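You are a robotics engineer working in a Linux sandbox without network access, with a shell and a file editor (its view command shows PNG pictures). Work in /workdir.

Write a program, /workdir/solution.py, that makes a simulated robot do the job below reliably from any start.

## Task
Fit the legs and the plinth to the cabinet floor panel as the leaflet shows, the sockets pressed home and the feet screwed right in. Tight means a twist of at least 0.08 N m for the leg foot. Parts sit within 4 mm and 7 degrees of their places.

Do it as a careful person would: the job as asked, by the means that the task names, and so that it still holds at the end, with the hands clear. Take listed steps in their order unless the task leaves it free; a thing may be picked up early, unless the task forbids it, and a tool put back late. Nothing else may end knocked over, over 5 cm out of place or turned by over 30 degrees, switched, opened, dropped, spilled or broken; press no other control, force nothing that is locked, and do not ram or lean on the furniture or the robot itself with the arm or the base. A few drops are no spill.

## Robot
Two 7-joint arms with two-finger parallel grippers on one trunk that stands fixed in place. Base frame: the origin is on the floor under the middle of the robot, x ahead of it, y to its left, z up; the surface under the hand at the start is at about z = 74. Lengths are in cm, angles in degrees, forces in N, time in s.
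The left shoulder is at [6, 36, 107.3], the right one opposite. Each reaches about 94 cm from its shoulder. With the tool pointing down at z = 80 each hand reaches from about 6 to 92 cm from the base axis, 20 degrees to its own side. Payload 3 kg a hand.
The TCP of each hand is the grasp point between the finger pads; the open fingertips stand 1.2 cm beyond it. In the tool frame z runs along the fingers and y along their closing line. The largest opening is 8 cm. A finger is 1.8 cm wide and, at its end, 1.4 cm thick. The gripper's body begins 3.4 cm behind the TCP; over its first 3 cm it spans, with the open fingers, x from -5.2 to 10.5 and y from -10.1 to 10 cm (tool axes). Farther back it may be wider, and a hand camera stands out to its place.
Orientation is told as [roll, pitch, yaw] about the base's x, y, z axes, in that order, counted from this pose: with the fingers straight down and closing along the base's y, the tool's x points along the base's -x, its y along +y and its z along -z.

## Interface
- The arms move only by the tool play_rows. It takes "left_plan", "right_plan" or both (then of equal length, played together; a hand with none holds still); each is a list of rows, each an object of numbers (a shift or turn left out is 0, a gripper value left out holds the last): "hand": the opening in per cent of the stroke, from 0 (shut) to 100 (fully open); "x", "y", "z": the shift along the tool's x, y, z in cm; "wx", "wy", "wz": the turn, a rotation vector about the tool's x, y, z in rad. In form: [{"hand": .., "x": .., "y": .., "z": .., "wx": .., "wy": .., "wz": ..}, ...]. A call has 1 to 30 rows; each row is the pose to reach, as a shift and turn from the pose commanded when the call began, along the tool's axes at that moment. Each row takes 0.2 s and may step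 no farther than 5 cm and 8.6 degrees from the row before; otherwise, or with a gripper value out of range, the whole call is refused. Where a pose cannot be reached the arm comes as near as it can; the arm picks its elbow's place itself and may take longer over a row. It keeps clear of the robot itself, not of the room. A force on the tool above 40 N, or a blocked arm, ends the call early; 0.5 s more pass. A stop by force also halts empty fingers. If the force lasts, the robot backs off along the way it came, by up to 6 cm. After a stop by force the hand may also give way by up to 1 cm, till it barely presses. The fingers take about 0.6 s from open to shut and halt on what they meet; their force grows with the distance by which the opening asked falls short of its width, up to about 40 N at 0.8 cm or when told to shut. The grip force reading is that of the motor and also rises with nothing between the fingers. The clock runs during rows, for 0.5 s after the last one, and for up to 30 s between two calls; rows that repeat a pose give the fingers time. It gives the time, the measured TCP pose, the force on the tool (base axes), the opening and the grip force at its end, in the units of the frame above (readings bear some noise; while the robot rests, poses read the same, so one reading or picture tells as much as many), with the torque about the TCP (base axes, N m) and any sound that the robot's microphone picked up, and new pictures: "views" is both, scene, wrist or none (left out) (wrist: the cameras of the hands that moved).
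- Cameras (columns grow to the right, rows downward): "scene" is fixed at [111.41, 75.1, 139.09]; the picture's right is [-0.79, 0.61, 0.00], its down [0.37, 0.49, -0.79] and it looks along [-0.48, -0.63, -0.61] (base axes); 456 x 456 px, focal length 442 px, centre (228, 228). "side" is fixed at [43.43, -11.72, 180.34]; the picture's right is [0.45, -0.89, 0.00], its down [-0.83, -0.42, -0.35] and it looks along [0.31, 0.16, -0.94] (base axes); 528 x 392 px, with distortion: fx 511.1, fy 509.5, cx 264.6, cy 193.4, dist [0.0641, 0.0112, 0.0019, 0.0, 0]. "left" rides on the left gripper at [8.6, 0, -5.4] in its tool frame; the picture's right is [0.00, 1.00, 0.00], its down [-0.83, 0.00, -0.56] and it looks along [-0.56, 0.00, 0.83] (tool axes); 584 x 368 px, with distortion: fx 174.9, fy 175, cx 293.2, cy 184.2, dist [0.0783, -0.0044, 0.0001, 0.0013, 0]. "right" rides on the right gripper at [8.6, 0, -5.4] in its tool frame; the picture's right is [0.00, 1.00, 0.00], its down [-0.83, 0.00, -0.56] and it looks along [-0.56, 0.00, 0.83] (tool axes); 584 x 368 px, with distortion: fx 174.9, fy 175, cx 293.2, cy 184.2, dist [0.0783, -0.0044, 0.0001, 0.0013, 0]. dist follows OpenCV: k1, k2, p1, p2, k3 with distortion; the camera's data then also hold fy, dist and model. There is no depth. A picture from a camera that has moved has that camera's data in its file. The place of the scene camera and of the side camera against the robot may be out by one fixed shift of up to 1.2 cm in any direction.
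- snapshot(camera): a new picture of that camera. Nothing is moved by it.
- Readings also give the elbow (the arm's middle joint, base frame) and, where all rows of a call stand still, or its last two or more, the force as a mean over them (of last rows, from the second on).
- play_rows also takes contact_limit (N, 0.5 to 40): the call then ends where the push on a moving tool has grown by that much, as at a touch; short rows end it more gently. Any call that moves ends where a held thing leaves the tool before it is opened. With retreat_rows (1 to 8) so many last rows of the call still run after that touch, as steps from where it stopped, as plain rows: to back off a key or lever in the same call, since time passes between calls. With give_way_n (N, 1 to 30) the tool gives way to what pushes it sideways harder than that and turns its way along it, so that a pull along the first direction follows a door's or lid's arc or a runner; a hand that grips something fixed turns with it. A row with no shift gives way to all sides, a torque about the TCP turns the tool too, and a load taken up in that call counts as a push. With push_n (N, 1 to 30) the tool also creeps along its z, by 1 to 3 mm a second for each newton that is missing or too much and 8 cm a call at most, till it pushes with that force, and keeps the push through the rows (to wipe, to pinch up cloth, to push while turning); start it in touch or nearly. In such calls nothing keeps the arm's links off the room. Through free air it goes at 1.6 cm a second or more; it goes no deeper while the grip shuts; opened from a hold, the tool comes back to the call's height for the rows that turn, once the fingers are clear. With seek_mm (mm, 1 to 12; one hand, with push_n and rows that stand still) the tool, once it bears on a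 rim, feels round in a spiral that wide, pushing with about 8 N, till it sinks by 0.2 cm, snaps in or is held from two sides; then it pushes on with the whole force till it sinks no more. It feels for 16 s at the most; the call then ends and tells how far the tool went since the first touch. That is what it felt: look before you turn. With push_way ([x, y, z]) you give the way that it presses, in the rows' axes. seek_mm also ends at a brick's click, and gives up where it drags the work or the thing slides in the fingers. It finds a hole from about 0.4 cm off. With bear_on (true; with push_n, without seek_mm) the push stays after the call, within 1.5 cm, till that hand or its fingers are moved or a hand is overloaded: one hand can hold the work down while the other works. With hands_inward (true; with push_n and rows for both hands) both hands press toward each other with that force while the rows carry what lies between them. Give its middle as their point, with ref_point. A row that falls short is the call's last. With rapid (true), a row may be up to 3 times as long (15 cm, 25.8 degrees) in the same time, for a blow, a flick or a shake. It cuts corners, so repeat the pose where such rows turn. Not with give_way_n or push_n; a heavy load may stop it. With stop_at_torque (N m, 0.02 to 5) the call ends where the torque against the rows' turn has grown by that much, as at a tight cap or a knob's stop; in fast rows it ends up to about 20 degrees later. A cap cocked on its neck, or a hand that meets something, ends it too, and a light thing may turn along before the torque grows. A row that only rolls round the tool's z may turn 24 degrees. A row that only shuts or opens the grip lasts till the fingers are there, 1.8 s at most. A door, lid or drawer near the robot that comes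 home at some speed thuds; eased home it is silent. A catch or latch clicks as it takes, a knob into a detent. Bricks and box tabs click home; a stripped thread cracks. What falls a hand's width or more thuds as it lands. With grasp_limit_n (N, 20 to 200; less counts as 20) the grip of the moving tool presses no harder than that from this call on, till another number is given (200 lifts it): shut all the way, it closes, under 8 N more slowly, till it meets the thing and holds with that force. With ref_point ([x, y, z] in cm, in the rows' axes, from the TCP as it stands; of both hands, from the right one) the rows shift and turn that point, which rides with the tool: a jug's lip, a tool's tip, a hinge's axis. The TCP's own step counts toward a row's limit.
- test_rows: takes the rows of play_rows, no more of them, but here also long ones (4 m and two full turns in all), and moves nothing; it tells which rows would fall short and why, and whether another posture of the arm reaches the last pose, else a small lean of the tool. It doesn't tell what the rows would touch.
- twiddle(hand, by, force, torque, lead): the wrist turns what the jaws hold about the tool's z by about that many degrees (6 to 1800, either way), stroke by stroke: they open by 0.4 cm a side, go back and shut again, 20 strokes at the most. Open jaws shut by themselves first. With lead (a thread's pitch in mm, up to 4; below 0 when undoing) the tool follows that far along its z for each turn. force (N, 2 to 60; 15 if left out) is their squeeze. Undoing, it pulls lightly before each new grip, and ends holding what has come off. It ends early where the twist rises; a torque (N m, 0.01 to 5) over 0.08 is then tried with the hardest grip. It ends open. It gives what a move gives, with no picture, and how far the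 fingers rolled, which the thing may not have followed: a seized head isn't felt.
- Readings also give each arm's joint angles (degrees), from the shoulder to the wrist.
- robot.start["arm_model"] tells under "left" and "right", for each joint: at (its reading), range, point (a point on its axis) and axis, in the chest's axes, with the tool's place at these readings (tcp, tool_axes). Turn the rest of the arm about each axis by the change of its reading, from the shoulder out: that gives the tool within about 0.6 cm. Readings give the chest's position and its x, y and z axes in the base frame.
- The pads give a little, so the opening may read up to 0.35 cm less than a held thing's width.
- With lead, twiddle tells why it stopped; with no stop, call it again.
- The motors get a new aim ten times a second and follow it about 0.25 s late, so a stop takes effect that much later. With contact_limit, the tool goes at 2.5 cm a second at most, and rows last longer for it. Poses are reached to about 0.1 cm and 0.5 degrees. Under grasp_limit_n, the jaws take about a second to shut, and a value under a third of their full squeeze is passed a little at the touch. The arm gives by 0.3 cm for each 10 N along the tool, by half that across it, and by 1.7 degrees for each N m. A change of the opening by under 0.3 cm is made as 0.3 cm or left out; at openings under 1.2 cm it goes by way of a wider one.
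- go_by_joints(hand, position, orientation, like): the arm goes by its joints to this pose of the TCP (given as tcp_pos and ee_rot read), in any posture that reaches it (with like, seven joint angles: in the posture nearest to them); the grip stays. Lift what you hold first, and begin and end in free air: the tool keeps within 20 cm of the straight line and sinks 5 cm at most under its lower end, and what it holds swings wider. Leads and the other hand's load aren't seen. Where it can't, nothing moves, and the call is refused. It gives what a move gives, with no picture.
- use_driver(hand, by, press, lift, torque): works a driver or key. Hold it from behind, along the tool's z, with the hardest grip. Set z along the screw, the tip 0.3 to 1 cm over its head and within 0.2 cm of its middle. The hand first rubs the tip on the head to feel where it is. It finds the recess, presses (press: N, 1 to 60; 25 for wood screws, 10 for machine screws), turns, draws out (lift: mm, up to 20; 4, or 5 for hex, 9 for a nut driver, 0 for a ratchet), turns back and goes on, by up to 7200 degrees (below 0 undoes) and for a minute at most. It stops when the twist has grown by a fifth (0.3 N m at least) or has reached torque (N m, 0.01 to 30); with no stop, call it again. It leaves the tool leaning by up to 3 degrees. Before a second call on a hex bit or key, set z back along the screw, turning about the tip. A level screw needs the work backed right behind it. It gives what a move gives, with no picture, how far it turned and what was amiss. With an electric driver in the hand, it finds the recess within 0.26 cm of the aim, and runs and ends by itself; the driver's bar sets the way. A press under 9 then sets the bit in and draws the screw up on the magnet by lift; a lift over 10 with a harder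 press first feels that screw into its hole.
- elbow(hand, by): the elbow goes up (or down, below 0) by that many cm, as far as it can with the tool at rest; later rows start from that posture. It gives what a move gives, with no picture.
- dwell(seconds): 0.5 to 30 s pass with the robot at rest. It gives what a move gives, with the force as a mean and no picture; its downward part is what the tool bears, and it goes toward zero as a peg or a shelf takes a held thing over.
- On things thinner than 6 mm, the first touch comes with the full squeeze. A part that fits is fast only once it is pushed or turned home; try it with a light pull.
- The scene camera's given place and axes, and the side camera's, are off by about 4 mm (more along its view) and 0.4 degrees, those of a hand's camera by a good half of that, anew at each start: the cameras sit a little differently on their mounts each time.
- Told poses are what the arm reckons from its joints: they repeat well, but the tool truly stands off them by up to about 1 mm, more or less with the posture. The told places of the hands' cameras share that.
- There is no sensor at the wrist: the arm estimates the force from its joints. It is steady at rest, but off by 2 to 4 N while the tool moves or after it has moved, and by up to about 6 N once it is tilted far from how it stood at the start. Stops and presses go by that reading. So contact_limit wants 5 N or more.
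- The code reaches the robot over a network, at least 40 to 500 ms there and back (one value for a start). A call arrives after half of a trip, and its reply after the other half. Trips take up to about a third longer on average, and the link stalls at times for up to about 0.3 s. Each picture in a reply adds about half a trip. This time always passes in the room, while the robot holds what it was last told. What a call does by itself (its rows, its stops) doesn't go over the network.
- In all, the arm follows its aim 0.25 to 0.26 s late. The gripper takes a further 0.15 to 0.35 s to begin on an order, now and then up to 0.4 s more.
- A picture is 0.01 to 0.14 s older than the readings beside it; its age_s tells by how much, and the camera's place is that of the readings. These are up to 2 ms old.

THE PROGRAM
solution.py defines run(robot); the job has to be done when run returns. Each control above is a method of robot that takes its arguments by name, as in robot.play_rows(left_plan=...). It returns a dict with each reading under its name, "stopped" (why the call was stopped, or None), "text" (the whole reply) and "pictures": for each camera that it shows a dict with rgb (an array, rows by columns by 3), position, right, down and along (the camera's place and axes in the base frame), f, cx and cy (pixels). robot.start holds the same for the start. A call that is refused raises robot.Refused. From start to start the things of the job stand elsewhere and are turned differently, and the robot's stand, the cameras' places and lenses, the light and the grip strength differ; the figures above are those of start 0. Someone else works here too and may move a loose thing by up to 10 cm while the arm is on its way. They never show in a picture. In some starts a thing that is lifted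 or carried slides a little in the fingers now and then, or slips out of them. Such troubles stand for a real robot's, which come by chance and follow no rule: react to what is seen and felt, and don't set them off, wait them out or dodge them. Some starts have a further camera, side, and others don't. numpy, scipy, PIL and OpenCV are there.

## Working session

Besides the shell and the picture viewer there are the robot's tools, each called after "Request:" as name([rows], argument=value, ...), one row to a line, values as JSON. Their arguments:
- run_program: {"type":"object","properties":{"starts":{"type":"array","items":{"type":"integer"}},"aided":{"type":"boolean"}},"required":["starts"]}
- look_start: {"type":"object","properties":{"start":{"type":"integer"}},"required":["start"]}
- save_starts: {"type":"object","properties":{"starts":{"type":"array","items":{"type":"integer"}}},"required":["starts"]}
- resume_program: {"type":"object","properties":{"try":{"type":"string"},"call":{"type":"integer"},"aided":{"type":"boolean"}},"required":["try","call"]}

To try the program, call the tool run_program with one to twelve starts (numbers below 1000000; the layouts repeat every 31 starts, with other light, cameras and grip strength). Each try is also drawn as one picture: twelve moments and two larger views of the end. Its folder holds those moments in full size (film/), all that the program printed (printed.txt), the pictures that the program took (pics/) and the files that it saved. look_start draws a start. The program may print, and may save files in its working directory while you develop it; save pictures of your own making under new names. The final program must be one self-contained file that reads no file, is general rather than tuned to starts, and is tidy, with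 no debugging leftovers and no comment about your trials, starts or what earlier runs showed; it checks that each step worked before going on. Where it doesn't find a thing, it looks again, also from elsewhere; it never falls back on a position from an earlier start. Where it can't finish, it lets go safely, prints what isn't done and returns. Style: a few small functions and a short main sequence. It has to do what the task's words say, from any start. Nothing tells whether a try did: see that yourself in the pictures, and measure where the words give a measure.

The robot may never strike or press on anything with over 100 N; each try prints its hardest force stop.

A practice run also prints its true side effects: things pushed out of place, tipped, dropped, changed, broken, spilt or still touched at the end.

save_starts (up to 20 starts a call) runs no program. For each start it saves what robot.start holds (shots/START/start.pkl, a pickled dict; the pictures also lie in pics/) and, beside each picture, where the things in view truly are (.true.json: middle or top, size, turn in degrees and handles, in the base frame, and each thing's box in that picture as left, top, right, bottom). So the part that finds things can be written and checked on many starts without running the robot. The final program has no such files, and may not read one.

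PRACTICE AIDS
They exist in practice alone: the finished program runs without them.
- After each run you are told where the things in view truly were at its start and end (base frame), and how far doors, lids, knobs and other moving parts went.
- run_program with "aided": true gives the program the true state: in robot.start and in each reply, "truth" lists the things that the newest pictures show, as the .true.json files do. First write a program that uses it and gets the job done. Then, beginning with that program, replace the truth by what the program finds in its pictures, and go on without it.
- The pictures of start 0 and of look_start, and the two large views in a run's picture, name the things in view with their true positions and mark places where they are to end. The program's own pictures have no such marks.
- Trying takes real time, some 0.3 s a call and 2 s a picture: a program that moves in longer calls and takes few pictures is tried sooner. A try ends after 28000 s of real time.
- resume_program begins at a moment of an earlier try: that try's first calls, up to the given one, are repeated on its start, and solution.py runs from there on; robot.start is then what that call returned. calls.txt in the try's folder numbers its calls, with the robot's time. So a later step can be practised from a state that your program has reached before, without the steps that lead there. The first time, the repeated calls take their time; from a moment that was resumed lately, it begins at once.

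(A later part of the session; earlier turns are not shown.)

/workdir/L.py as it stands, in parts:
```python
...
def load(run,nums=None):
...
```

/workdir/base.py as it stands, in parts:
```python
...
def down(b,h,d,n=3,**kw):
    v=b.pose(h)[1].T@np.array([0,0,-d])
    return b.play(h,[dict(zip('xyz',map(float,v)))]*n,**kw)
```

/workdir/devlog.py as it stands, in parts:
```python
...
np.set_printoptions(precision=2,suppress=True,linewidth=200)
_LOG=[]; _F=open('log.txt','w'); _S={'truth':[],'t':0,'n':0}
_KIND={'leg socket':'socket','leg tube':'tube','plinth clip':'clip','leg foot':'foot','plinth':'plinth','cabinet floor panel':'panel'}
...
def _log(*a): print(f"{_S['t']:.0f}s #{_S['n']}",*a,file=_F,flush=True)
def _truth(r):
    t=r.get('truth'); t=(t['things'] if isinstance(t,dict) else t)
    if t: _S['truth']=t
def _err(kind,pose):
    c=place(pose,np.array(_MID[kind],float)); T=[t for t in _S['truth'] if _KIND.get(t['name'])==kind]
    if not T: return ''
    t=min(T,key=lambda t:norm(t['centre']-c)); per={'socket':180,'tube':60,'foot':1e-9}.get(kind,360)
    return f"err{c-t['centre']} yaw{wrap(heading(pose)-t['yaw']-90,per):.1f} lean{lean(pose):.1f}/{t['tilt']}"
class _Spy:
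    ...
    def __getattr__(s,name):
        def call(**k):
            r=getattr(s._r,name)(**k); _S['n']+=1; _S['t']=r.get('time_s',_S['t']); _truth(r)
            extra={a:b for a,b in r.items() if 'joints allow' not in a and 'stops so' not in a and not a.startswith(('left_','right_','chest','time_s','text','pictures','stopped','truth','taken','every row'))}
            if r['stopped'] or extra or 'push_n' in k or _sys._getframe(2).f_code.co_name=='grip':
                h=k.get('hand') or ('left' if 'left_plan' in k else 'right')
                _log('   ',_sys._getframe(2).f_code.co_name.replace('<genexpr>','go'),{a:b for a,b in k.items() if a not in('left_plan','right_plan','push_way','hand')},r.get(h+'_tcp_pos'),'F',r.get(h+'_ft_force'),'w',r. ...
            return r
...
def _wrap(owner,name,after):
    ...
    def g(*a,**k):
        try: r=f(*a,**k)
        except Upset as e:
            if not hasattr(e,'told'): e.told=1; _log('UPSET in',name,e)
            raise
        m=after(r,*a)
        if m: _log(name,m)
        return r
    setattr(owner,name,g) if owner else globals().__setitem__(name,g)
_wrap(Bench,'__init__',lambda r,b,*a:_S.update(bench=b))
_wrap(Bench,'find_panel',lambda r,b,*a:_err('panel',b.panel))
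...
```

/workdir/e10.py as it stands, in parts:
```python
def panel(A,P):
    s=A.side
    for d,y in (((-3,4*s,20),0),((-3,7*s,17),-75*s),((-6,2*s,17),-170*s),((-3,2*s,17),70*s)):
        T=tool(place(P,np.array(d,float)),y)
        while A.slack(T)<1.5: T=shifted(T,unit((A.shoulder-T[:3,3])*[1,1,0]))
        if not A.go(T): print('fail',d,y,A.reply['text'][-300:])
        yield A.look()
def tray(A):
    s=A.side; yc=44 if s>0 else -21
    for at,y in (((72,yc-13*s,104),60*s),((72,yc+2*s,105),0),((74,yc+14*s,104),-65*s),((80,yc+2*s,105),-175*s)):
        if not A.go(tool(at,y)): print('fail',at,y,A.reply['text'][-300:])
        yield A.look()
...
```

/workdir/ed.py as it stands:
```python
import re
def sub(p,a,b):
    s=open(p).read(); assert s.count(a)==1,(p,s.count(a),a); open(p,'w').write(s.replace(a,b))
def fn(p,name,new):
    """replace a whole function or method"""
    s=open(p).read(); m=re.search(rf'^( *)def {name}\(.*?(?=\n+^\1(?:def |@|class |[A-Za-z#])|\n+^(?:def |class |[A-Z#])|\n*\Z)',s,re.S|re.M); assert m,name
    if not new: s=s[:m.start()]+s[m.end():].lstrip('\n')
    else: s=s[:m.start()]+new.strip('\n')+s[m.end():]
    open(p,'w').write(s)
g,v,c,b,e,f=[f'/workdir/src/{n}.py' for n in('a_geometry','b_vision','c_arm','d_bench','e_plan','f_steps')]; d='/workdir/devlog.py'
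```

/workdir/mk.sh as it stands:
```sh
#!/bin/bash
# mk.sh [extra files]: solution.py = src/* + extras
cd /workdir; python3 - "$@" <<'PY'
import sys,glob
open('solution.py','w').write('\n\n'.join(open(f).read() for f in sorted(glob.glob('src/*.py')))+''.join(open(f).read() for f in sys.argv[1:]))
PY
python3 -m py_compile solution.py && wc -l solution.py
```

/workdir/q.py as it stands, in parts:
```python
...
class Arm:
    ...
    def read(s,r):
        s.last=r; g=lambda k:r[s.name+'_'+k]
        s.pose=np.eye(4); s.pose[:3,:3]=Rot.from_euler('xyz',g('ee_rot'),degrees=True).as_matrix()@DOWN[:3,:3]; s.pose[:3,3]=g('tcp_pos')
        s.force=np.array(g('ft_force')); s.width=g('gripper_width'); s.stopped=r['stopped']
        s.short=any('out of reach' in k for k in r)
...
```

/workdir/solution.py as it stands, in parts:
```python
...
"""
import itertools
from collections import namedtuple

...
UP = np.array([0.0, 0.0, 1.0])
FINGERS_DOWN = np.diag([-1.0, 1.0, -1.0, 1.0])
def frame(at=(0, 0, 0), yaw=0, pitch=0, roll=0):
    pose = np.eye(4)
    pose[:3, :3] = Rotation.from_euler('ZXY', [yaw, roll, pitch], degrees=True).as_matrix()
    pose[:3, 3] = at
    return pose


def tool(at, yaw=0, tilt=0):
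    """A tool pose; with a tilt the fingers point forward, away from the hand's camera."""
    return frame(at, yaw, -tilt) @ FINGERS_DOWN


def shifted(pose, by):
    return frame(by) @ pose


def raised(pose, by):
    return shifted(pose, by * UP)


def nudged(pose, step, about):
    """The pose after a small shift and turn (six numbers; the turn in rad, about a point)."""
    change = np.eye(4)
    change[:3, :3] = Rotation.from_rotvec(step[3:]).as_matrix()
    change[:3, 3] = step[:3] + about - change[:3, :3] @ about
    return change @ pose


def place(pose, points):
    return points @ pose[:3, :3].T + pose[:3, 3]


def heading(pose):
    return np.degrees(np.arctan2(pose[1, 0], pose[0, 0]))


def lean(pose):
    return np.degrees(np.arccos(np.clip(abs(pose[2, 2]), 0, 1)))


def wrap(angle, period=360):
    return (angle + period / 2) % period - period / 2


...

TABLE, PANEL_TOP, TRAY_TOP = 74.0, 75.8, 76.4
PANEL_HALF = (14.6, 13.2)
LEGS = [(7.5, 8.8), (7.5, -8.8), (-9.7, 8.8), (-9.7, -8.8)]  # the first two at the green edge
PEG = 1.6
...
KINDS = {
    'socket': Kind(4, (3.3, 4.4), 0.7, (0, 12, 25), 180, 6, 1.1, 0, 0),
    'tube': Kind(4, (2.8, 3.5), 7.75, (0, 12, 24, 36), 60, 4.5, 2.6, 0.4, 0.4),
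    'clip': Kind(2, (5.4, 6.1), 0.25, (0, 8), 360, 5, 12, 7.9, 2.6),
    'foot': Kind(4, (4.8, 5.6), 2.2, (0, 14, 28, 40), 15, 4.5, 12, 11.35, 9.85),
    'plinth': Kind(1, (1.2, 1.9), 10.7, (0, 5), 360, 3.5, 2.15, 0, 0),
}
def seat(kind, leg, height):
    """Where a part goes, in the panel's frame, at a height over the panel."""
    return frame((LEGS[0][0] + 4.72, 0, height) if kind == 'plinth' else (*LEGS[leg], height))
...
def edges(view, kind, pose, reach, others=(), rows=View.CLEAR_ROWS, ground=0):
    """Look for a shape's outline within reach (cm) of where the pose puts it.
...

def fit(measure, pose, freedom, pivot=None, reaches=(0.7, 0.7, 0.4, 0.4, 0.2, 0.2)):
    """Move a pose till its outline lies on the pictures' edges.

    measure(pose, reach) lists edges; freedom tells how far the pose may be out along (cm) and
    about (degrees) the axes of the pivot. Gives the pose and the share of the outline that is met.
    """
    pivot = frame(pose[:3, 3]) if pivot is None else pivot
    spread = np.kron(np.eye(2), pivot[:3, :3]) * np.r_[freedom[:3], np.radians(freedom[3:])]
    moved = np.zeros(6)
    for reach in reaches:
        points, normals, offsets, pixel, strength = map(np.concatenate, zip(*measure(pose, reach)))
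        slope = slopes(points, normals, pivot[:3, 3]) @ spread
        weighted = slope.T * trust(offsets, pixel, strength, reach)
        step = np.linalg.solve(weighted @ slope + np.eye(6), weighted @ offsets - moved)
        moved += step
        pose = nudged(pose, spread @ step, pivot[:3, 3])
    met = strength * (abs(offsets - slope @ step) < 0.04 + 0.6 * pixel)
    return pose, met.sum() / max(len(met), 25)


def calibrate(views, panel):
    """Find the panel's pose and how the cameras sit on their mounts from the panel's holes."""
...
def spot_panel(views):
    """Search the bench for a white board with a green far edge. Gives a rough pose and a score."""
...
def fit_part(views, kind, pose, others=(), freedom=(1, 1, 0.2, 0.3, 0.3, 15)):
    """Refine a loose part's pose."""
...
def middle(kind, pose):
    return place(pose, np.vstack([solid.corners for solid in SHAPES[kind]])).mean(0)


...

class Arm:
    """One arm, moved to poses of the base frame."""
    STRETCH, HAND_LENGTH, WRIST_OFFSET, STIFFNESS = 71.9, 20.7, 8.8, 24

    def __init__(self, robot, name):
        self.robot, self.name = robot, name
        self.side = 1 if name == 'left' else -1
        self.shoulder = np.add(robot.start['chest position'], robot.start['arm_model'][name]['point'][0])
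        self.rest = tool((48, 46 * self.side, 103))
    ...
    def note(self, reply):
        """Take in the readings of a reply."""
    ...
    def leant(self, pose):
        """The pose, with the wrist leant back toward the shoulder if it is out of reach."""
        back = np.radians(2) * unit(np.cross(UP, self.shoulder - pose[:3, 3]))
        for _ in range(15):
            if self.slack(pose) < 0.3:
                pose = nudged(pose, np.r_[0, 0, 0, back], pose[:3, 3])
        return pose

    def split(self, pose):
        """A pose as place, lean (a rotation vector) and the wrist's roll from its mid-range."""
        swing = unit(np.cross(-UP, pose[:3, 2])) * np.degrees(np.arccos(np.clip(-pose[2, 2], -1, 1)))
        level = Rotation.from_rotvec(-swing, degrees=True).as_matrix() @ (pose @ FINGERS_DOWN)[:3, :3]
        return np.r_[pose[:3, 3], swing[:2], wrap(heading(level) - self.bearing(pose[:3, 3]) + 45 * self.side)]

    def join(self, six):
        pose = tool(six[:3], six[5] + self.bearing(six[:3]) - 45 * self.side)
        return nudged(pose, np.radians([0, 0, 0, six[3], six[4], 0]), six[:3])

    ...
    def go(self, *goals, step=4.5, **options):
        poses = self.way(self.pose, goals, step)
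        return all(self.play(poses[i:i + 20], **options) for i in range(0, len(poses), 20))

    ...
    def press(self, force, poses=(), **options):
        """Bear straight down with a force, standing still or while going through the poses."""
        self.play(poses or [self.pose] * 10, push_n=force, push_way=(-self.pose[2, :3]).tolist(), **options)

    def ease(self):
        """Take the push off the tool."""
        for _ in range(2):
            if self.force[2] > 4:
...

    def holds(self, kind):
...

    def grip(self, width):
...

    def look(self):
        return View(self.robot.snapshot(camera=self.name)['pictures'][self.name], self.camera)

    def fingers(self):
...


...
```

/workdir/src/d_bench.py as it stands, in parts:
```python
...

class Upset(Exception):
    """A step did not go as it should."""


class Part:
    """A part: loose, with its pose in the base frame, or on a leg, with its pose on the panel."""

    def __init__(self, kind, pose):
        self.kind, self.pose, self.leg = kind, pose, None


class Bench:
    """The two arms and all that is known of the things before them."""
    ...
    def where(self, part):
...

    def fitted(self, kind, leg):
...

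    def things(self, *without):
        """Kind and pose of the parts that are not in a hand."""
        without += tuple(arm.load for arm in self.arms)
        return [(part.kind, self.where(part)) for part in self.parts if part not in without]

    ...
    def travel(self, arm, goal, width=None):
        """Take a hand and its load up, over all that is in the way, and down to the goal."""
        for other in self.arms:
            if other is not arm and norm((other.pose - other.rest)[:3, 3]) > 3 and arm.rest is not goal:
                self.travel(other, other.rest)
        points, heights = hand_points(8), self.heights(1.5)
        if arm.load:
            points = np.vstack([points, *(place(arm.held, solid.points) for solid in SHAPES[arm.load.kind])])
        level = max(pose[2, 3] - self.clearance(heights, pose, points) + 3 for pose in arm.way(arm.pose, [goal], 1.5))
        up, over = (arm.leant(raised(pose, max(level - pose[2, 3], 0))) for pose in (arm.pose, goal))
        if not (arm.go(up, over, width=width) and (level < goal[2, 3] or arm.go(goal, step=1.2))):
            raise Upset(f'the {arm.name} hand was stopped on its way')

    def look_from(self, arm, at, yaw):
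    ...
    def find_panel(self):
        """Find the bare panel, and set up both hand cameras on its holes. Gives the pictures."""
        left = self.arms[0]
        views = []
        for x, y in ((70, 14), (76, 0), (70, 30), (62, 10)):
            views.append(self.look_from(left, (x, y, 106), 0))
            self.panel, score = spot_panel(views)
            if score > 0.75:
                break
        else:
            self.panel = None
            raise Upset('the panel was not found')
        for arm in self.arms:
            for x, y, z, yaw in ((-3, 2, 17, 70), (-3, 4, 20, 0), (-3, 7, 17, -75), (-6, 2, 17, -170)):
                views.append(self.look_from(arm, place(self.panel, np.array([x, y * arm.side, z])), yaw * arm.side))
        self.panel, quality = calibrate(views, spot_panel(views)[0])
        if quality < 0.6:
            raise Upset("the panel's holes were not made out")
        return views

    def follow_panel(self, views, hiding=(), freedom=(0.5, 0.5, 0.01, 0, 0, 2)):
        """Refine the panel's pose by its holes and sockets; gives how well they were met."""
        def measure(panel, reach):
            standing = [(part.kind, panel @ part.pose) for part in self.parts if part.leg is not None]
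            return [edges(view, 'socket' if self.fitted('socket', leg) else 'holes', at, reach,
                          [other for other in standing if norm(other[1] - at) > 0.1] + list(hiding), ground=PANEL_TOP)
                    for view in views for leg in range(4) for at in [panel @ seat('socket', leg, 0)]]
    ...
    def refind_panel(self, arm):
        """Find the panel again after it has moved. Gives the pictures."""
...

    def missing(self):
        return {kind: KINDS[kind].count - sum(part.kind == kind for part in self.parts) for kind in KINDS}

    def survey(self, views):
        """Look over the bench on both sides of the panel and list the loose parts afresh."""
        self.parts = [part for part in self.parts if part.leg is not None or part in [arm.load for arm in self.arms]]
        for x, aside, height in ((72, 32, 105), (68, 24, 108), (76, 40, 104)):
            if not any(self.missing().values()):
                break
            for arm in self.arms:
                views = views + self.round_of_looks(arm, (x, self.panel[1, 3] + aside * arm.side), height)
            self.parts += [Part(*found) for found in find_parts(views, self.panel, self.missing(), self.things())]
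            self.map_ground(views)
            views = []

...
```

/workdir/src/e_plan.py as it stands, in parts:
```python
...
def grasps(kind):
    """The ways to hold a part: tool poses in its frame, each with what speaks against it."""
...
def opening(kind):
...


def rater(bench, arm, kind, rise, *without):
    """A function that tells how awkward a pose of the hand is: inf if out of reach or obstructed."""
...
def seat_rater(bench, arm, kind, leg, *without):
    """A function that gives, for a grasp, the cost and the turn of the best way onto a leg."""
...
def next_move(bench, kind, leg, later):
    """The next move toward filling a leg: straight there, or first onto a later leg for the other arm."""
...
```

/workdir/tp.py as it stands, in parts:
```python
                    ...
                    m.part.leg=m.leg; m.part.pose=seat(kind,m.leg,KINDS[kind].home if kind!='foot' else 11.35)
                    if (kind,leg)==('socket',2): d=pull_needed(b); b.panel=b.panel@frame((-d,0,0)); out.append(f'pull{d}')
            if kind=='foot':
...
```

```bash
cd /workdir && cp -r src src_v1 && cat > src/f_steps.py <<'E'
# ---------------------------------------------------------------- taking and carrying

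def approach(bench, arm, part, grasp):
    """Bring the open hand over a part, looking at it on the way down, and go down to the grasp."""
    height = max(HOVER, SAFE_LEVEL + 2 - (bench.where(part) @ grasp)[2, 3])
    bench.travel(arm, arm.leant(raised(bench.where(part) @ grasp, height)), width=opening(part.kind))
    for _ in range(4):
        moved = bench.sight(part, arm.look())
        if height < HOVER + 2 and moved < 0.5:
            break
        height = HOVER
        arm.must_go(raised(bench.where(part) @ grasp, HOVER), step=1.2)
    goal = bench.where(part) @ grasp
    arm.must_go(raised(goal, 4), step=1.2)
    if arm.lower(goal) > 0.4:
        raise Upset(f'the hand met something on its way down to a {part.kind}')


def pick(bench, arm, part, grasp):
    approach(bench, arm, part, grasp)
    arm.grip(0)
    if not arm.holds(part.kind):
        raise Upset(f'the jaws did not close on a {part.kind} as they should')
    part.pose, part.leg = bench.where(part), None
    miss = place(inv(arm.pose), (part.pose @ grasp)[:3, 3]) * (1, 0, 1)
    arm.load, arm.held = part, shifted(inv(grasp), miss)
    arm.must_go(raised(arm.pose, 3.2), step=0.8)


def check_load(bench, arm, view):
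    """Measure how the part sits in the jaws, where it may have slid down."""
    kind, before = arm.load.kind, arm.pose @ arm.held
    if not arm.holds(kind):
        raise Upset(f'a {kind} has slipped out of the jaws')
    others = bench.things() + arm.fingers()

    def best(shape, pose, turns, freedom, pivot):
        def measure(at, reach):
            return [edges(view, shape, at, reach, others + [(kind, at)], rows=330)]
        tries = [fit(measure, raised(pose, -slid) @ frame(yaw=turn), freedom, pivot, (0.4, 0.3, 0.2, 0.2), fewest=12)
                 for slid in (0, 0.6, 1.2, 1.8, 2.4) for turn in turns]
        return max(tries, key=lambda found: found[1] - 0.05 * (before - found[0])[2, 3])
    jaws = frame(arm.pose[:3, 3], heading(arm.pose @ frame(yaw=90)) - 90)
    pose, quality = best(kind, before, [0], (0.06, 0.03, 0.3, 0.1, 0.7, 0.2), jaws)
    if kind == 'tube':
        pose = raised(pose, (before - pose)[2, 3])
        end = best('spigot', pose, range(0, 60, 12), (0.1, 0.1, 0.3, 0, 0, 8), None)[0]
        pose = raised(pose, (end - pose)[2, 3]) @ frame(yaw=heading(end) - heading(pose))
    if quality > 0.5:
        arm.held = inv(arm.pose) @ pose
    return quality


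def line_up(bench, arm, leg):
    """Carry the load over its leg and sight both. Gives the hand's pose with the load at height 0."""
    kind = arm.load.kind
    low = KINDS[kind].entry + KINDS[kind].hover
    height = max(low, SAFE_LEVEL + 1 - PANEL_TOP) if kind in ('tube', 'plinth') else low

    def origin():
        turn = seat_rater(bench, arm, kind, leg)(inv(arm.held))[1]
        return bench.panel @ seat(kind, leg, 0) @ frame(yaw=turn) @ inv(arm.held)
    for _ in range(5):
        before, hover = bench.panel, raised(origin(), height)
        if kind == 'tube':  # so that the spigot does not show against the dark socket
            hover = shifted(hover, hover[:3, 0] * (-4, -4, 0))
        bench.travel(arm, arm.leant(hover))
        view, hiding = arm.look(), [(kind, arm.pose @ arm.held)]
        if height == low:
            check_load(bench, arm, view)
        if bench.follow_panel([view], hiding) < 0.5:
            bench.refind_panel(arm)
        elif height == low and norm(bench.panel - before) < 1:
            return shifted(origin(), bench.tube_top_offset(view, leg, hiding) * (kind in ('clip', 'foot')))
        height = low
    raise Upset(f'a {kind} could not be lined up with its place')


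def let_go(arm):
    """Open the jaws and draw the hand straight up."""
    arm.ease()
    arm.grip(min(arm.width + 1.4, 8))
    arm.load = None
    arm.go(arm.leant(raised(arm.pose, 5)), step=1.2)


def put_back(bench, arm):
    """Set the load down where it was taken; the plinth goes beside its stand, on the emptied tray."""
    spot = arm.load.pose @ frame((-6 * (arm.load.kind == 'plinth'), 0, 0)) @ inv(arm.held)
    bench.travel(arm, arm.leant(raised(spot, 6)))
    arm.lower(raised(spot, TABLE - TRAY_TOP))
    let_go(arm)


# ---------------------------------------------------------------- fitting

def sink(arm, origin, height):
    """Go straight down till the load is at a height or bears; gives the height reached."""
    arm.lower(raised(arm.pose, height - arm.over(origin)))
    return arm.over(origin)


def feel_way(arm, origin):
    """Feel round for the opening with the load on its rim; gives the height reached."""
    arm.press(8, seek_mm=4)
    return arm.over(origin)


def seat_socket(arm, origin):
    """Press till the pegs snap in. Once they are in the holes, the socket must not be lifted."""
    if sink(arm, origin, 0.7) > 1.8:
        return False
    arm.sounds = ''
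    for _ in range(4):
        arm.press(30, give_way_n=3)
        entered = arm.over(origin) < 0.6
        if entered and 'snap' not in arm.sounds:
            arm.go(raised(arm.pose, -0.3), raised(arm.pose, -0.3))
        arm.ease()
        if 'snap' in arm.sounds:
            return True
        if entered:
            arm.grip(arm.width + 1)
            arm.go(raised(arm.pose, 0.2))
            arm.grip(0)
        else:
            feel_way(arm, origin)
    if arm.over(origin) < 0.8:
        let_go(arm)
        raise Stuck('a socket does not snap home')
    return False


def seat_tube(arm, origin):
    """Lower the tube; while it bears on the socket, turn it to and fro till the spigot drops in."""
    def turned(angle):
        return nudged(arm.pose, np.radians([0, 0, 0, 0, 0, angle]), (arm.pose @ arm.held)[:3, 3])
    for sweep in (9, -18, 40, -40, -22):
        if sink(arm, origin, 0.2) < 1.4:
            break
        angles = np.linspace(0, sweep, int(abs(sweep) / 1.5) + 1)
        arm.press(6, [turned(angle) for angle in angles], stop_at_torque=0.15)
        if arm.reply['stopped']:
            arm.go(turned(-2 * np.sign(sweep)))
    arm.press(12)
    return arm.over(origin) < 1.2


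def seat_clip(arm, origin):
    """Take the ring down the tube as far as the hand can follow; it slides the rest by itself."""
    if sink(arm, origin, 10.5) > 11.1:
        feel_way(arm, origin)
    return sink(arm, origin, KINDS['clip'].release) < 9


def seat_foot(arm, origin):
    """Stand the stud in the mouth of the thread."""
    return sink(arm, origin, 11.1) < 11.7 or feel_way(arm, origin) < 11.7


def seat_plinth(arm, origin):
    """Slide the channels down over the clips' tabs till the plinth stands on the panel."""
    if sink(arm, origin, -0.2) > 0.5:
        feel_way(arm, origin)
    return sink(arm, origin, -0.2) < 0.5


SEATERS = {'socket': seat_socket, 'tube': seat_tube, 'clip': seat_clip, 'foot': seat_foot, 'plinth': seat_plinth}


def put_on(bench, arm, leg):
    """Fit the load to a leg, let go and see that it sits there."""
    part, spec = arm.load, KINDS[arm.load.kind]
    for _ in range(3):
        origin = line_up(bench, arm, leg)
        arm.must_go(arm.leant(raised(origin, spec.entry + 3)), step=1.2)
        arm.lower(raised(origin, spec.entry + 0.6))
        if SEATERS[part.kind](arm, origin):
            part.leg, part.pose = leg, seat(part.kind, leg, spec.release if part.kind == 'foot' else spec.home)
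            let_go(arm)
            return bench.inspect(arm, part)
        arm.ease()
        arm.must_go(arm.leant(raised(origin, spec.entry + 3)), step=0.8)
    raise Upset(f'a {part.kind} did not go into its place')


def pull_panel(bench):
    """Slide the panel nearer by one of its rear legs, if the hands do not reach all of the work."""
    pull, handles = pull_needed(bench), [part for part in bench.parts if part.leg in (2, 3)]
    if pull and handles:
        handle = max(handles, key=lambda part: part.pose[2, 3])
        arm, grasp = upright_grasp(bench, handle, [grasp for grasp, _ in grasps(handle.kind) if lean(grasp) < 1])
        approach(bench, arm, handle, grasp)
        arm.grip(0)
        arm.go(shifted(arm.pose, (-pull, 0, 0)), step=0.4)
        bench.panel = shifted(bench.panel, (-pull, 0, 0))
        let_go(arm)
        bench.refind_panel(arm)


def fit_parts(bench, kind, legs):
    for index, leg in enumerate(legs):
        while not bench.fitted(kind, leg):
            pull_panel(bench)
            move = next_move(bench, kind, leg, legs[index + 1:])
            pick(bench, move.arm, move.part, move.grasp)
            put_on(bench, move.arm, move.leg)


def screw_in(bench, leg):
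    """Turn the foot on a leg in till it is tight, and see that it has gone right down."""
    foot = bench.fitted('foot', leg)
    if bench.done('foot', leg):
        return
    pull_panel(bench)
    arm, grasp = upright_grasp(bench, foot, [tool(2.9 * UP, yaw) for yaw in range(0, 360, 15)])
    approach(bench, arm, foot, grasp)
    tight = any(arm.screw() for _ in range(6))
    let_go(arm)
    if not tight:
        raise Upset('a foot does not come tight')
    foot.pose = seat('foot', leg, KINDS['foot'].home)
    bench.inspect(arm, foot)


# ---------------------------------------------------------------- the job

LEAFLET = {'socket': (2, 3, 0, 1), 'tube': (0, 1, 2, 3), 'clip': (1, 0), 'foot': (0, 1, 2, 3), 'plinth': (0,)}


def assemble(bench):
    """Go through the leaflet, from wherever the work stands."""
    bench.take_stock()
    for kind, legs in LEAFLET.items():
        fit_parts(bench, kind, legs)
        for leg in legs if kind == 'foot' else ():
            screw_in(bench, leg)


def clear_hands(bench):
    """Set down what a hand still holds, and park both hands."""
    for arm in sorted(bench.arms, key=lambda arm: -norm(arm.pose - arm.rest)):
        with contextlib.suppress(Upset, arm.robot.Refused):
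            if arm.load and arm.holds(arm.load.kind):
                arm.ease()
                put_back(bench, arm)
        with contextlib.suppress(Upset, arm.robot.Refused):
            if arm.load or arm.pose[2, 3] < SAFE_LEVEL + 2:
                let_go(arm)
            bench.travel(arm, arm.rest, width=8)


def run(robot):
    bench = Bench(robot)
    for _ in range(10):
        try:
            assemble(bench)
            break
        except Stuck as trouble:
            print(f'Stopping: {trouble}.')
            break
        except (Upset, robot.Refused) as trouble:
            print(f'Trouble: {trouble}.')
        finally:
            clear_hands(bench)
    undone = [f'{count} x {kind}' for kind, legs in LEAFLET.items()
              if (count := sum(not bench.done(kind, leg) for leg in legs))]
    print('Not done: ' + ', '.join(undone) if undone else 'The legs and the plinth are fitted.')
E
python3 - <<'E'
from ed import *
sub(g,"import itertools\n","import contextlib\nimport itertools\n")
sub(g,"TABLE, PANEL_TOP, TRAY_TOP = 74.0, 75.8, 76.4\n","TABLE, PANEL_TOP, TRAY_TOP = 74.0, 75.8, 76.4\nSAFE_LEVEL = 91.0  # no part stands higher\n")
sub(g,"(0, 5), 360, 3.5, 2.15, 0, 0)","(0, 5), 360, 4, 4, 0, 0)")
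sub(g,"def wrap(","def angle_between(one, other):\n    return np.degrees(np.arccos(np.clip(((one * other)[:3, :3].sum() - 1) / 2, -1, 1)))\n\n\ndef wrap(")
sub(v,"reaches=(0.7, 0.7, 0.4, 0.4, 0.2, 0.2)):","reaches=(0.7, 0.7, 0.4, 0.4, 0.2, 0.2), fewest=25):")
sub(v,"max(len(met), 25)","max(len(met), fewest)")
fn(c,'way','''
    def way(self, start, goals, step=4.5):
        """Poses from the start through the goals, in steps short enough for a row."""
        poses = []
        for a, b in itertools.pairwise(map(self.split, [start, *goals])):
            count, excess = norm((b - a)[:3]) / step, np.inf
            while excess > 1:
                stretch = [self.join(six) for six in np.linspace(a, b, int(count) + 2)]
                excess = max(angle_between(*pair) for pair in itertools.pairwise(stretch)) / 7.5
                count = (int(count) + 1) * excess
            poses += stretch[1:]
        return poses
''')
fn(c,'lower','''
    def must_go(self, *goals, **options):
        if not self.go(*goals, **options):
            raise Upset(f'the {self.name} hand was stopped on its way')

    def over(self, pose):
        return self.pose[2, 3] - pose[2, 3]

    def lower(self, goal):
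        """Go down slowly till something is touched twice at one height; gives how far short that is."""
        for _ in range(6):
            before = self.pose
            if self.go(goal, step=0.4, contact_limit=8) or self.over(before) > -0.12:
                break
        return self.over(goal)
''')
sub(c,"    def look(self):",'''    def screw(self):
        """Turn a foot in by some strokes; true once it is tight."""
        self.note(self.robot.twiddle(hand=self.name, by=900, force=15, lead=4, torque=0.2))
        return 'torque asked' in str(self.reply['stopped'])

    def look(self):''')
sub(c,"class Arm:",'''class Upset(Exception):
    """A step did not go as it should."""


class Stuck(Exception):
    """A step cannot be done, and trying again will not help."""


class Arm:''')
sub(b,'''class Upset(Exception):
    """A step did not go as it should."""


''','')
sub(b,"""        if not (arm.go(up, over, width=width) and (level < goal[2, 3] or arm.go(goal, step=1.2))):
            raise Upset(f'the {arm.name} hand was stopped on its way')
""","""        if norm((goal - arm.pose)[:2, 3]) > 1 or angle_between(goal, arm.pose) > 3 or level < goal[2, 3]:
            arm.must_go(up, over, width=width)
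        if level > goal[2, 3]:
            arm.must_go(goal, step=1.2, width=width)
""")
sub(b,"    def things(self,",'''    def done(self, kind, leg):
        part = self.fitted(kind, leg)
        return part is not None and abs(part.pose[2, 3] - KINDS[kind].home) < 0.3

    def things(self,''')
sub(b,"    def missing(self):",'''    def sight(self, part, view):
        """Refine where a part stands; gives how far that is from where it was thought to be."""
        if part.leg is not None and self.follow_panel([view]) < 0.4:
            raise Upset('the panel is not where it was')
        before = self.where(part)
        pose, quality = fit_part([view], part.kind, before, self.things(part), (1, 1, 0.02, 0.1, 0.1, 8))
        if quality < 0.45:
            raise Upset(f'a {part.kind} is not where it was')
        part.pose = pose if part.leg is None else inv(self.panel) @ pose
        return norm((pose - before)[:3, 3])

    def tube_top_offset(self, view, leg, hiding):
        """How far the top of a fitted tube stands off the axis of its leg."""
        tube = self.fitted('tube', leg)
        if not tube:
            return np.zeros(3)
        pose, others = self.where(tube), self.things(tube) + hiding
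        leaning, quality = fit(lambda at, reach: [edges(view, 'tube', at, reach, others)],
                               pose, (0.03, 0.03, 0.01, 1.5, 1.5, 0), reaches=(0.4, 0.4, 0.2, 0.2))
        return (place(leaning, 11.6 * UP) - place(pose, 11.6 * UP)) * (1, 1, 0) * (quality > 0.5)

    def sits(self, part, views):
        """How well the pictures show a fitted part in its place."""
        expected, others = self.where(part), self.things(part)
        pose, quality = fit(lambda at, reach: [edges(view, part.kind, at, reach, others, ground=PANEL_TOP) for view in views],
                            expected, (0.1, 0.1, 0.2, 0.3, 0.3, 4), reaches=(0.4, 0.4, 0.2, 0.2), fewest=12)
        return pose, quality

    def inspect(self, arm, part):
        """See that a part sits in its place."""
        view = arm.look()
        self.follow_panel([view])
        return self.sits(part, [view])

    def take_stock(self):
        """Find the panel and all loose parts."""
        self.survey(self.find_panel() if self.panel is None else self.refind_panel(self.arms[0]))

    def missing(self):''')
sub(b,"if part.leg is not None or part in [arm.load for arm in self.arms]]","if part.leg is not None]")
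sub(b,"""        self.panel, quality = calibrate(views, spot_panel(views)[0])
        if quality < 0.6:
""","""        self.panel, quality = calibrate(views, spot_panel(views)[0])
        if quality < 0.6:
            self.panel = None
""")
fn(e,'pull_needed','''
def upright_grasp(bench, part, options):
    """The arm and the grasp, out of the options, that suit a part on a leg best."""
    rated = []
    for arm in bench.arms:
        rate = rater(bench, arm, part.kind, 4, *(other for other in bench.parts if other.leg == part.leg))
        for grasp in options:
            pose = bench.where(part) @ grasp
            rated.append((rate(pose) + abs(arm.split(pose)[5]) / 60, arm, grasp))
    cost, arm, grasp = min(rated, key=lambda option: option[0])
    if cost == np.inf:
        raise Upset(f'no hand gets at a fitted {part.kind}')
    return arm, grasp


def pull_needed(bench):
    """How far the panel has to come toward the robot for upright hands to reach all of the work."""
    spots = [seat('foot', leg, 21) for leg in range(4)] + [seat('plinth', 0, 18)]

    def slack(pull):
        poses = [shifted(bench.panel, (-pull, 0, 0)) @ spot @ FINGERS_DOWN for spot in spots]
        return min(max(arm.slack(pose) for arm in bench.arms) for pose in poses)
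    if slack(0) > 0.3:
        return 0
    return next((pull for pull in np.arange(0, 15, 0.25) if slack(pull) > (1.5 if pull < 4.5 else 0.8)), 0)
''')
s=open(d).read()
i=s.index("_wrap(Bench,'__init__'")
s=s[:i]+'''def _near(arm): return ' '.join(f"{_KIND.get(t['name'])}{np.array(t['centre'])}y{t['yaw']:.0f}t{t['tilt']}" for t in _S['truth'] if _KIND.get(t['name']) and norm((t['centre']-arm.pose[:3,3])[:2])<3.5)
_wrap(Bench,'__init__',lambda r,b,*a:_S.update(bench=b))
_wrap(Bench,'find_panel',lambda r,b,*a:_err('panel',b.panel))
_wrap(Bench,'refind_panel',lambda r,b,*a:_err('panel',b.panel))
_wrap(Bench,'follow_panel',lambda r,b,*a:f'v{len(_LOG)} q{r:.2f} '+_err('panel',b.panel))
_wrap(Bench,'survey',lambda r,b,*a:f'v{len(_LOG)} missing {[k for k,n in b.missing().items() if n]} '+' '.join(f'{p.kind}{middle(p.kind,p.pose).round(1)}'+(f'L{lean(p.pose):.0f}' if lean(p.pose)>5 else '') for p in b.parts if p.leg is None))
_wrap(Bench,'sight',lambda r,b,part,*a:f'v{len(_LOG)} moved {r:.2f} '+_err(part.kind,b.where(part)))
_wrap(Bench,'sits',lambda r,b,part,*a:f'v{len(_LOG)} {part.kind} q{r[1]:.2f} d{(r[0]-b.where(part))[:3,3]} {wrap(heading(r[0])-heading(b.where(part))):.1f} '+_err(part.kind,r[0]))
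_wrap(Bench,'inspect',lambda r,b,arm,part:f'{part.kind} {part.leg} '+_near(arm))
_wrap(None,'next_move',lambda r,b,*a:f'{r.part.kind} {b.where(r.part)[:3,3]} -> leg {r.leg} {r.arm.name} tilt {lean(r.grasp):.0f} cost {r.cost:.1f}')
_wrap(None,'pull_needed',lambda r,*a:r and f'{r}')
_wrap(None,'check_load',lambda r,b,arm,*a:f'v{len(_LOG)} {arm.load.kind} q{r:.2f} w{arm.width} '+_err(arm.load.kind,arm.pose@arm.held))
_wrap(None,'sink',lambda r,arm,o,*a:f'h{r:.2f} off{(arm.pose-o)[:2,3]}')
_wrap(None,'feel_way',lambda r,*a:f'h{r:.2f}')
_wrap(None,'assemble',lambda r,*a:'done')
_wrap(None,'put_back',lambda r,b,arm:_near(arm))
_run=run
def run(robot):
    try: _run(_Spy(robot))
    except Exception as e: _log('CRASH',repr(e),' <- '.join(f'{f.name}:{f.lineno}' for f in _tb.extract_tb(e.__traceback__)[::-1] if f.name!='g')); print('CRASH',repr(e)[:200])
    _F.close()
'''
s=s.replace("""    if t: _S['truth']=t
""","""    if t:
        _S['truth']=t; print(_S['n'],_S['t'],[(_KIND.get(x['name']),x['centre'],x['yaw'],x['tilt']) for x in t],file=_T,flush=True)
""").replace("_F=open('log.txt','w');","_F=open('log.txt','w'); _T=open('truth.txt','w');")
s=s.replace("if not hasattr(e,'told'): e.told=1; _log('UPSET in',name,e)","if not hasattr(e,'told'): e.told=1; _log('UPSET',e,' <- '.join(f.name for f in _tb.extract_tb(e.__traceback__)[::-1] if f.name!='g'))")
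s=s.replace(".replace('the force on the tool changed by as much as','dF')[:45]",".replace('the force on the tool changed by as much as was asked','dF').replace('stopped in ','').replace('the force on the tool','F')[:42]")
open(d,'w').write(s)
E
./mk.sh devlog.py; python3 -c "import ast;ast.parse(open('solution.py').read())"; cat tp.py
```

```text
1265 solution.py
"""planning-only rehearsal on the saved layouts"""
from dev import *
import json
exec(src('a','b','c','d','e'))
class Fake:
    def __init__(s,st): s.start=st
ORDER={'socket':(2,3,0,1),'tube':(0,1,2,3),'clip':(1,0),'foot':(0,1,2,3),'plinth':(0,)}
for s in map(int,sys.argv[1:]) if len(sys.argv)>1 else range(31):
    b=Bench(Fake(pickle.load(open(f'shots/{s}/start.pkl','rb')))); t0=time.time()
    TT=alltruth([dict(truth=json.load(open(f))) for f in glob.glob(f'shots/{s}/pics/*.true.json')],frame)
    for k,P,t in TT:
        if k=='panel': b.panel=P; b.panel[2,3]=75.8
        elif t['tilt']>20: b.parts.append(Part(k,frame([*t['centre'][:2],0],s*77)@resting('foot',55)))
        else:
            if k in('socket','clip'): P[2,3]=76.4
            if k=='foot' and P[2,3]>74.2: P[2,3]=74.4
            b.parts.append(Part(k,P))
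    b.ground[:]=74
    out=[]
    try:
        for kind,legs in ORDER.items():
            out.append('|')
            for i,leg in enumerate(legs):
                while not b.fitted(kind,leg):
                    m=next_move(b,kind,leg,legs[i+1:]); G=b.where(m.part)@m.grasp
                    out.append(f"{m.arm.name[0]}{m.leg}:{lean(m.grasp):.0f}/{m.cost:.1f}")
                    m.part.leg=m.leg; m.part.pose=seat(kind,m.leg,KINDS[kind].home if kind!='foot' else 11.35)
                    if (kind,leg)==('socket',2): d=pull_needed(b); b.panel=b.panel@frame((-d,0,0)); out.append(f'pull{d}')
            if kind=='foot':
                for p in b.parts:
                    if p.kind=='foot': p.pose=seat(kind,p.leg,9.85)
    except Upset as e: out.append('FAIL '+kind)
    print(s,len(b.parts),' '.join(out),f'{time.time()-t0:.0f}s',flush=True)
```

```bash
cd /workdir && python3 - <<'E'
from ed import *
fn(e,'pull_needed','''
def pull_needed(bench):
    """How far the panel has to come toward the robot for upright hands to reach all of the work."""
    spots = [seat('foot', leg, 21) for leg in range(4)] + [seat('plinth', 0, 18)]

    def slack(pull):
        poses = [shifted(bench.panel, (-pull, 0, 0)) @ spot @ FINGERS_DOWN for spot in spots]
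        return min(max(arm.slack(pose) for arm in bench.arms) for pose in poses)
    pull = next((pull for pull in np.arange(0, 15, 0.25) if slack(pull) > (1.5 if pull < 4.5 else 0.8)), 0)
    return pull if pull > 1.25 else 0
''')
sub(g,"4.5, 12, 11.35, 9.85)","4.5, 12, 11.45, 9.85)")
sub(b,"        self.kind, self.pose, self.leg = kind, pose, None","        self.kind, self.pose = kind, pose\n        self.leg, self.done = None, False")
fn(b,'done','')
sub(b,"def things(self,","    def things(self,") if "\ndef things(self," in open(b).read() else None
sub(b,"""        before = self.where(part)
        pose, quality = fit_part([view], part.kind, before, self.things(part), (1, 1, 0.02, 0.1, 0.1, 8))
""","""        before = self.where(part)
        freedom = (1, 1, 0.02, 0.1, 0.1, 8) if part.leg is None else (0.1, 0.1, 0.3, 0.1, 0.1, 1)
        pose, quality = fit_part([view], part.kind, before, self.things(part), freedom)
""")
sub(f,"    if bench.done('foot', leg):","    if foot.done:")
sub(f,"    part.pose, part.leg = bench.where(part), None\n","    part.pose, part.leg, part.done = bench.where(part), None, False\n")
sub(f,"            return bench.inspect(arm, part)\n","            bench.inspect(arm, part)\n            part.done = part.kind != 'foot'\n            return\n")
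sub(f,"    bench.inspect(arm, foot)\n","    bench.inspect(arm, foot)\n    foot.done = True\n")
sub(f,"""    undone = [f'{count} x {kind}' for kind, legs in LEAFLET.items()
              if (count := sum(not bench.done(kind, leg) for leg in legs))]
""","""    undone = [f'{count} x {kind}' for kind, spec in KINDS.items()
              if (count := spec.count - sum(part.done for part in bench.parts if part.kind == kind))]
""")
sub('tp.py',"if (kind,leg)==('socket',2): d=pull_needed(b); b.panel=b.panel@frame((-d,0,0)); out.append(f'pull{d}')","d=pull_needed(b); b.panel=shifted(b.panel,(-d,0,0)); out+=[f'pull{d}']*(d>0)")
E
sed -n 14,36p src/d_bench.py; ./mk.sh devlog.py; python3 -c "import ast;ast.parse(open('solution.py').read())"; (OMP_NUM_THREADS=1 python3 tp.py $(seq 0 15) > tp1.txt 2>&1 & OMP_NUM_THREADS=1 python3 tp.py $(seq 16 30) > tp2.txt 2>&1; wait); cat tp1.txt tp2.txt | awk '{s=$1" "; for(i=3;i<=NF;i++){ if($i~/pull|FAIL|s$/) s=s" "$i; else if(split($i,a,"/")==2 && a[2]>4) s=s" "$i}; print s}'
```

```text
    def __init__(self, robot):
        self.arms = [Arm(robot, 'left'), Arm(robot, 'right')]
        self.panel = None
        self.parts = []
        self.ground = np.full(self.MAP.points.shape[:2], TRAY_TOP, np.float32)

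    def where(self, part):
        return part.pose if part.leg is None else self.panel @ part.pose

    def fitted(self, kind, leg):
        return next((part for part in self.parts if (part.kind, part.leg) == (kind, leg)), None)

    def things(self, *without):
        """Kind and pose of the parts that are not in a hand."""
        without += tuple(arm.load for arm in self.arms)
        return [(part.kind, self.where(part)) for part in self.parts if part not in without]

    def heights(self, margin, *without):
        """A map of the highest thing within a margin of each cell."""
        heights = self.ground.copy()
        things = [(solid.corners, pose) for kind, pose in self.things(*without) for solid in SHAPES[kind]]
        if self.panel is not None:
1265 solution.py
0  5s
Traceback 
File 
d=pull_needed(b);  out+=[f'pull{d}']*(d>0)
~~~~~~~~~~~~^^~~~~ 
TypeError: 
Traceback 
File 
d=pull_needed(b);  out+=[f'pull{d}']*(d>0)
~~~~~~~~~~~~^^~~~~ 
TypeError: 
```

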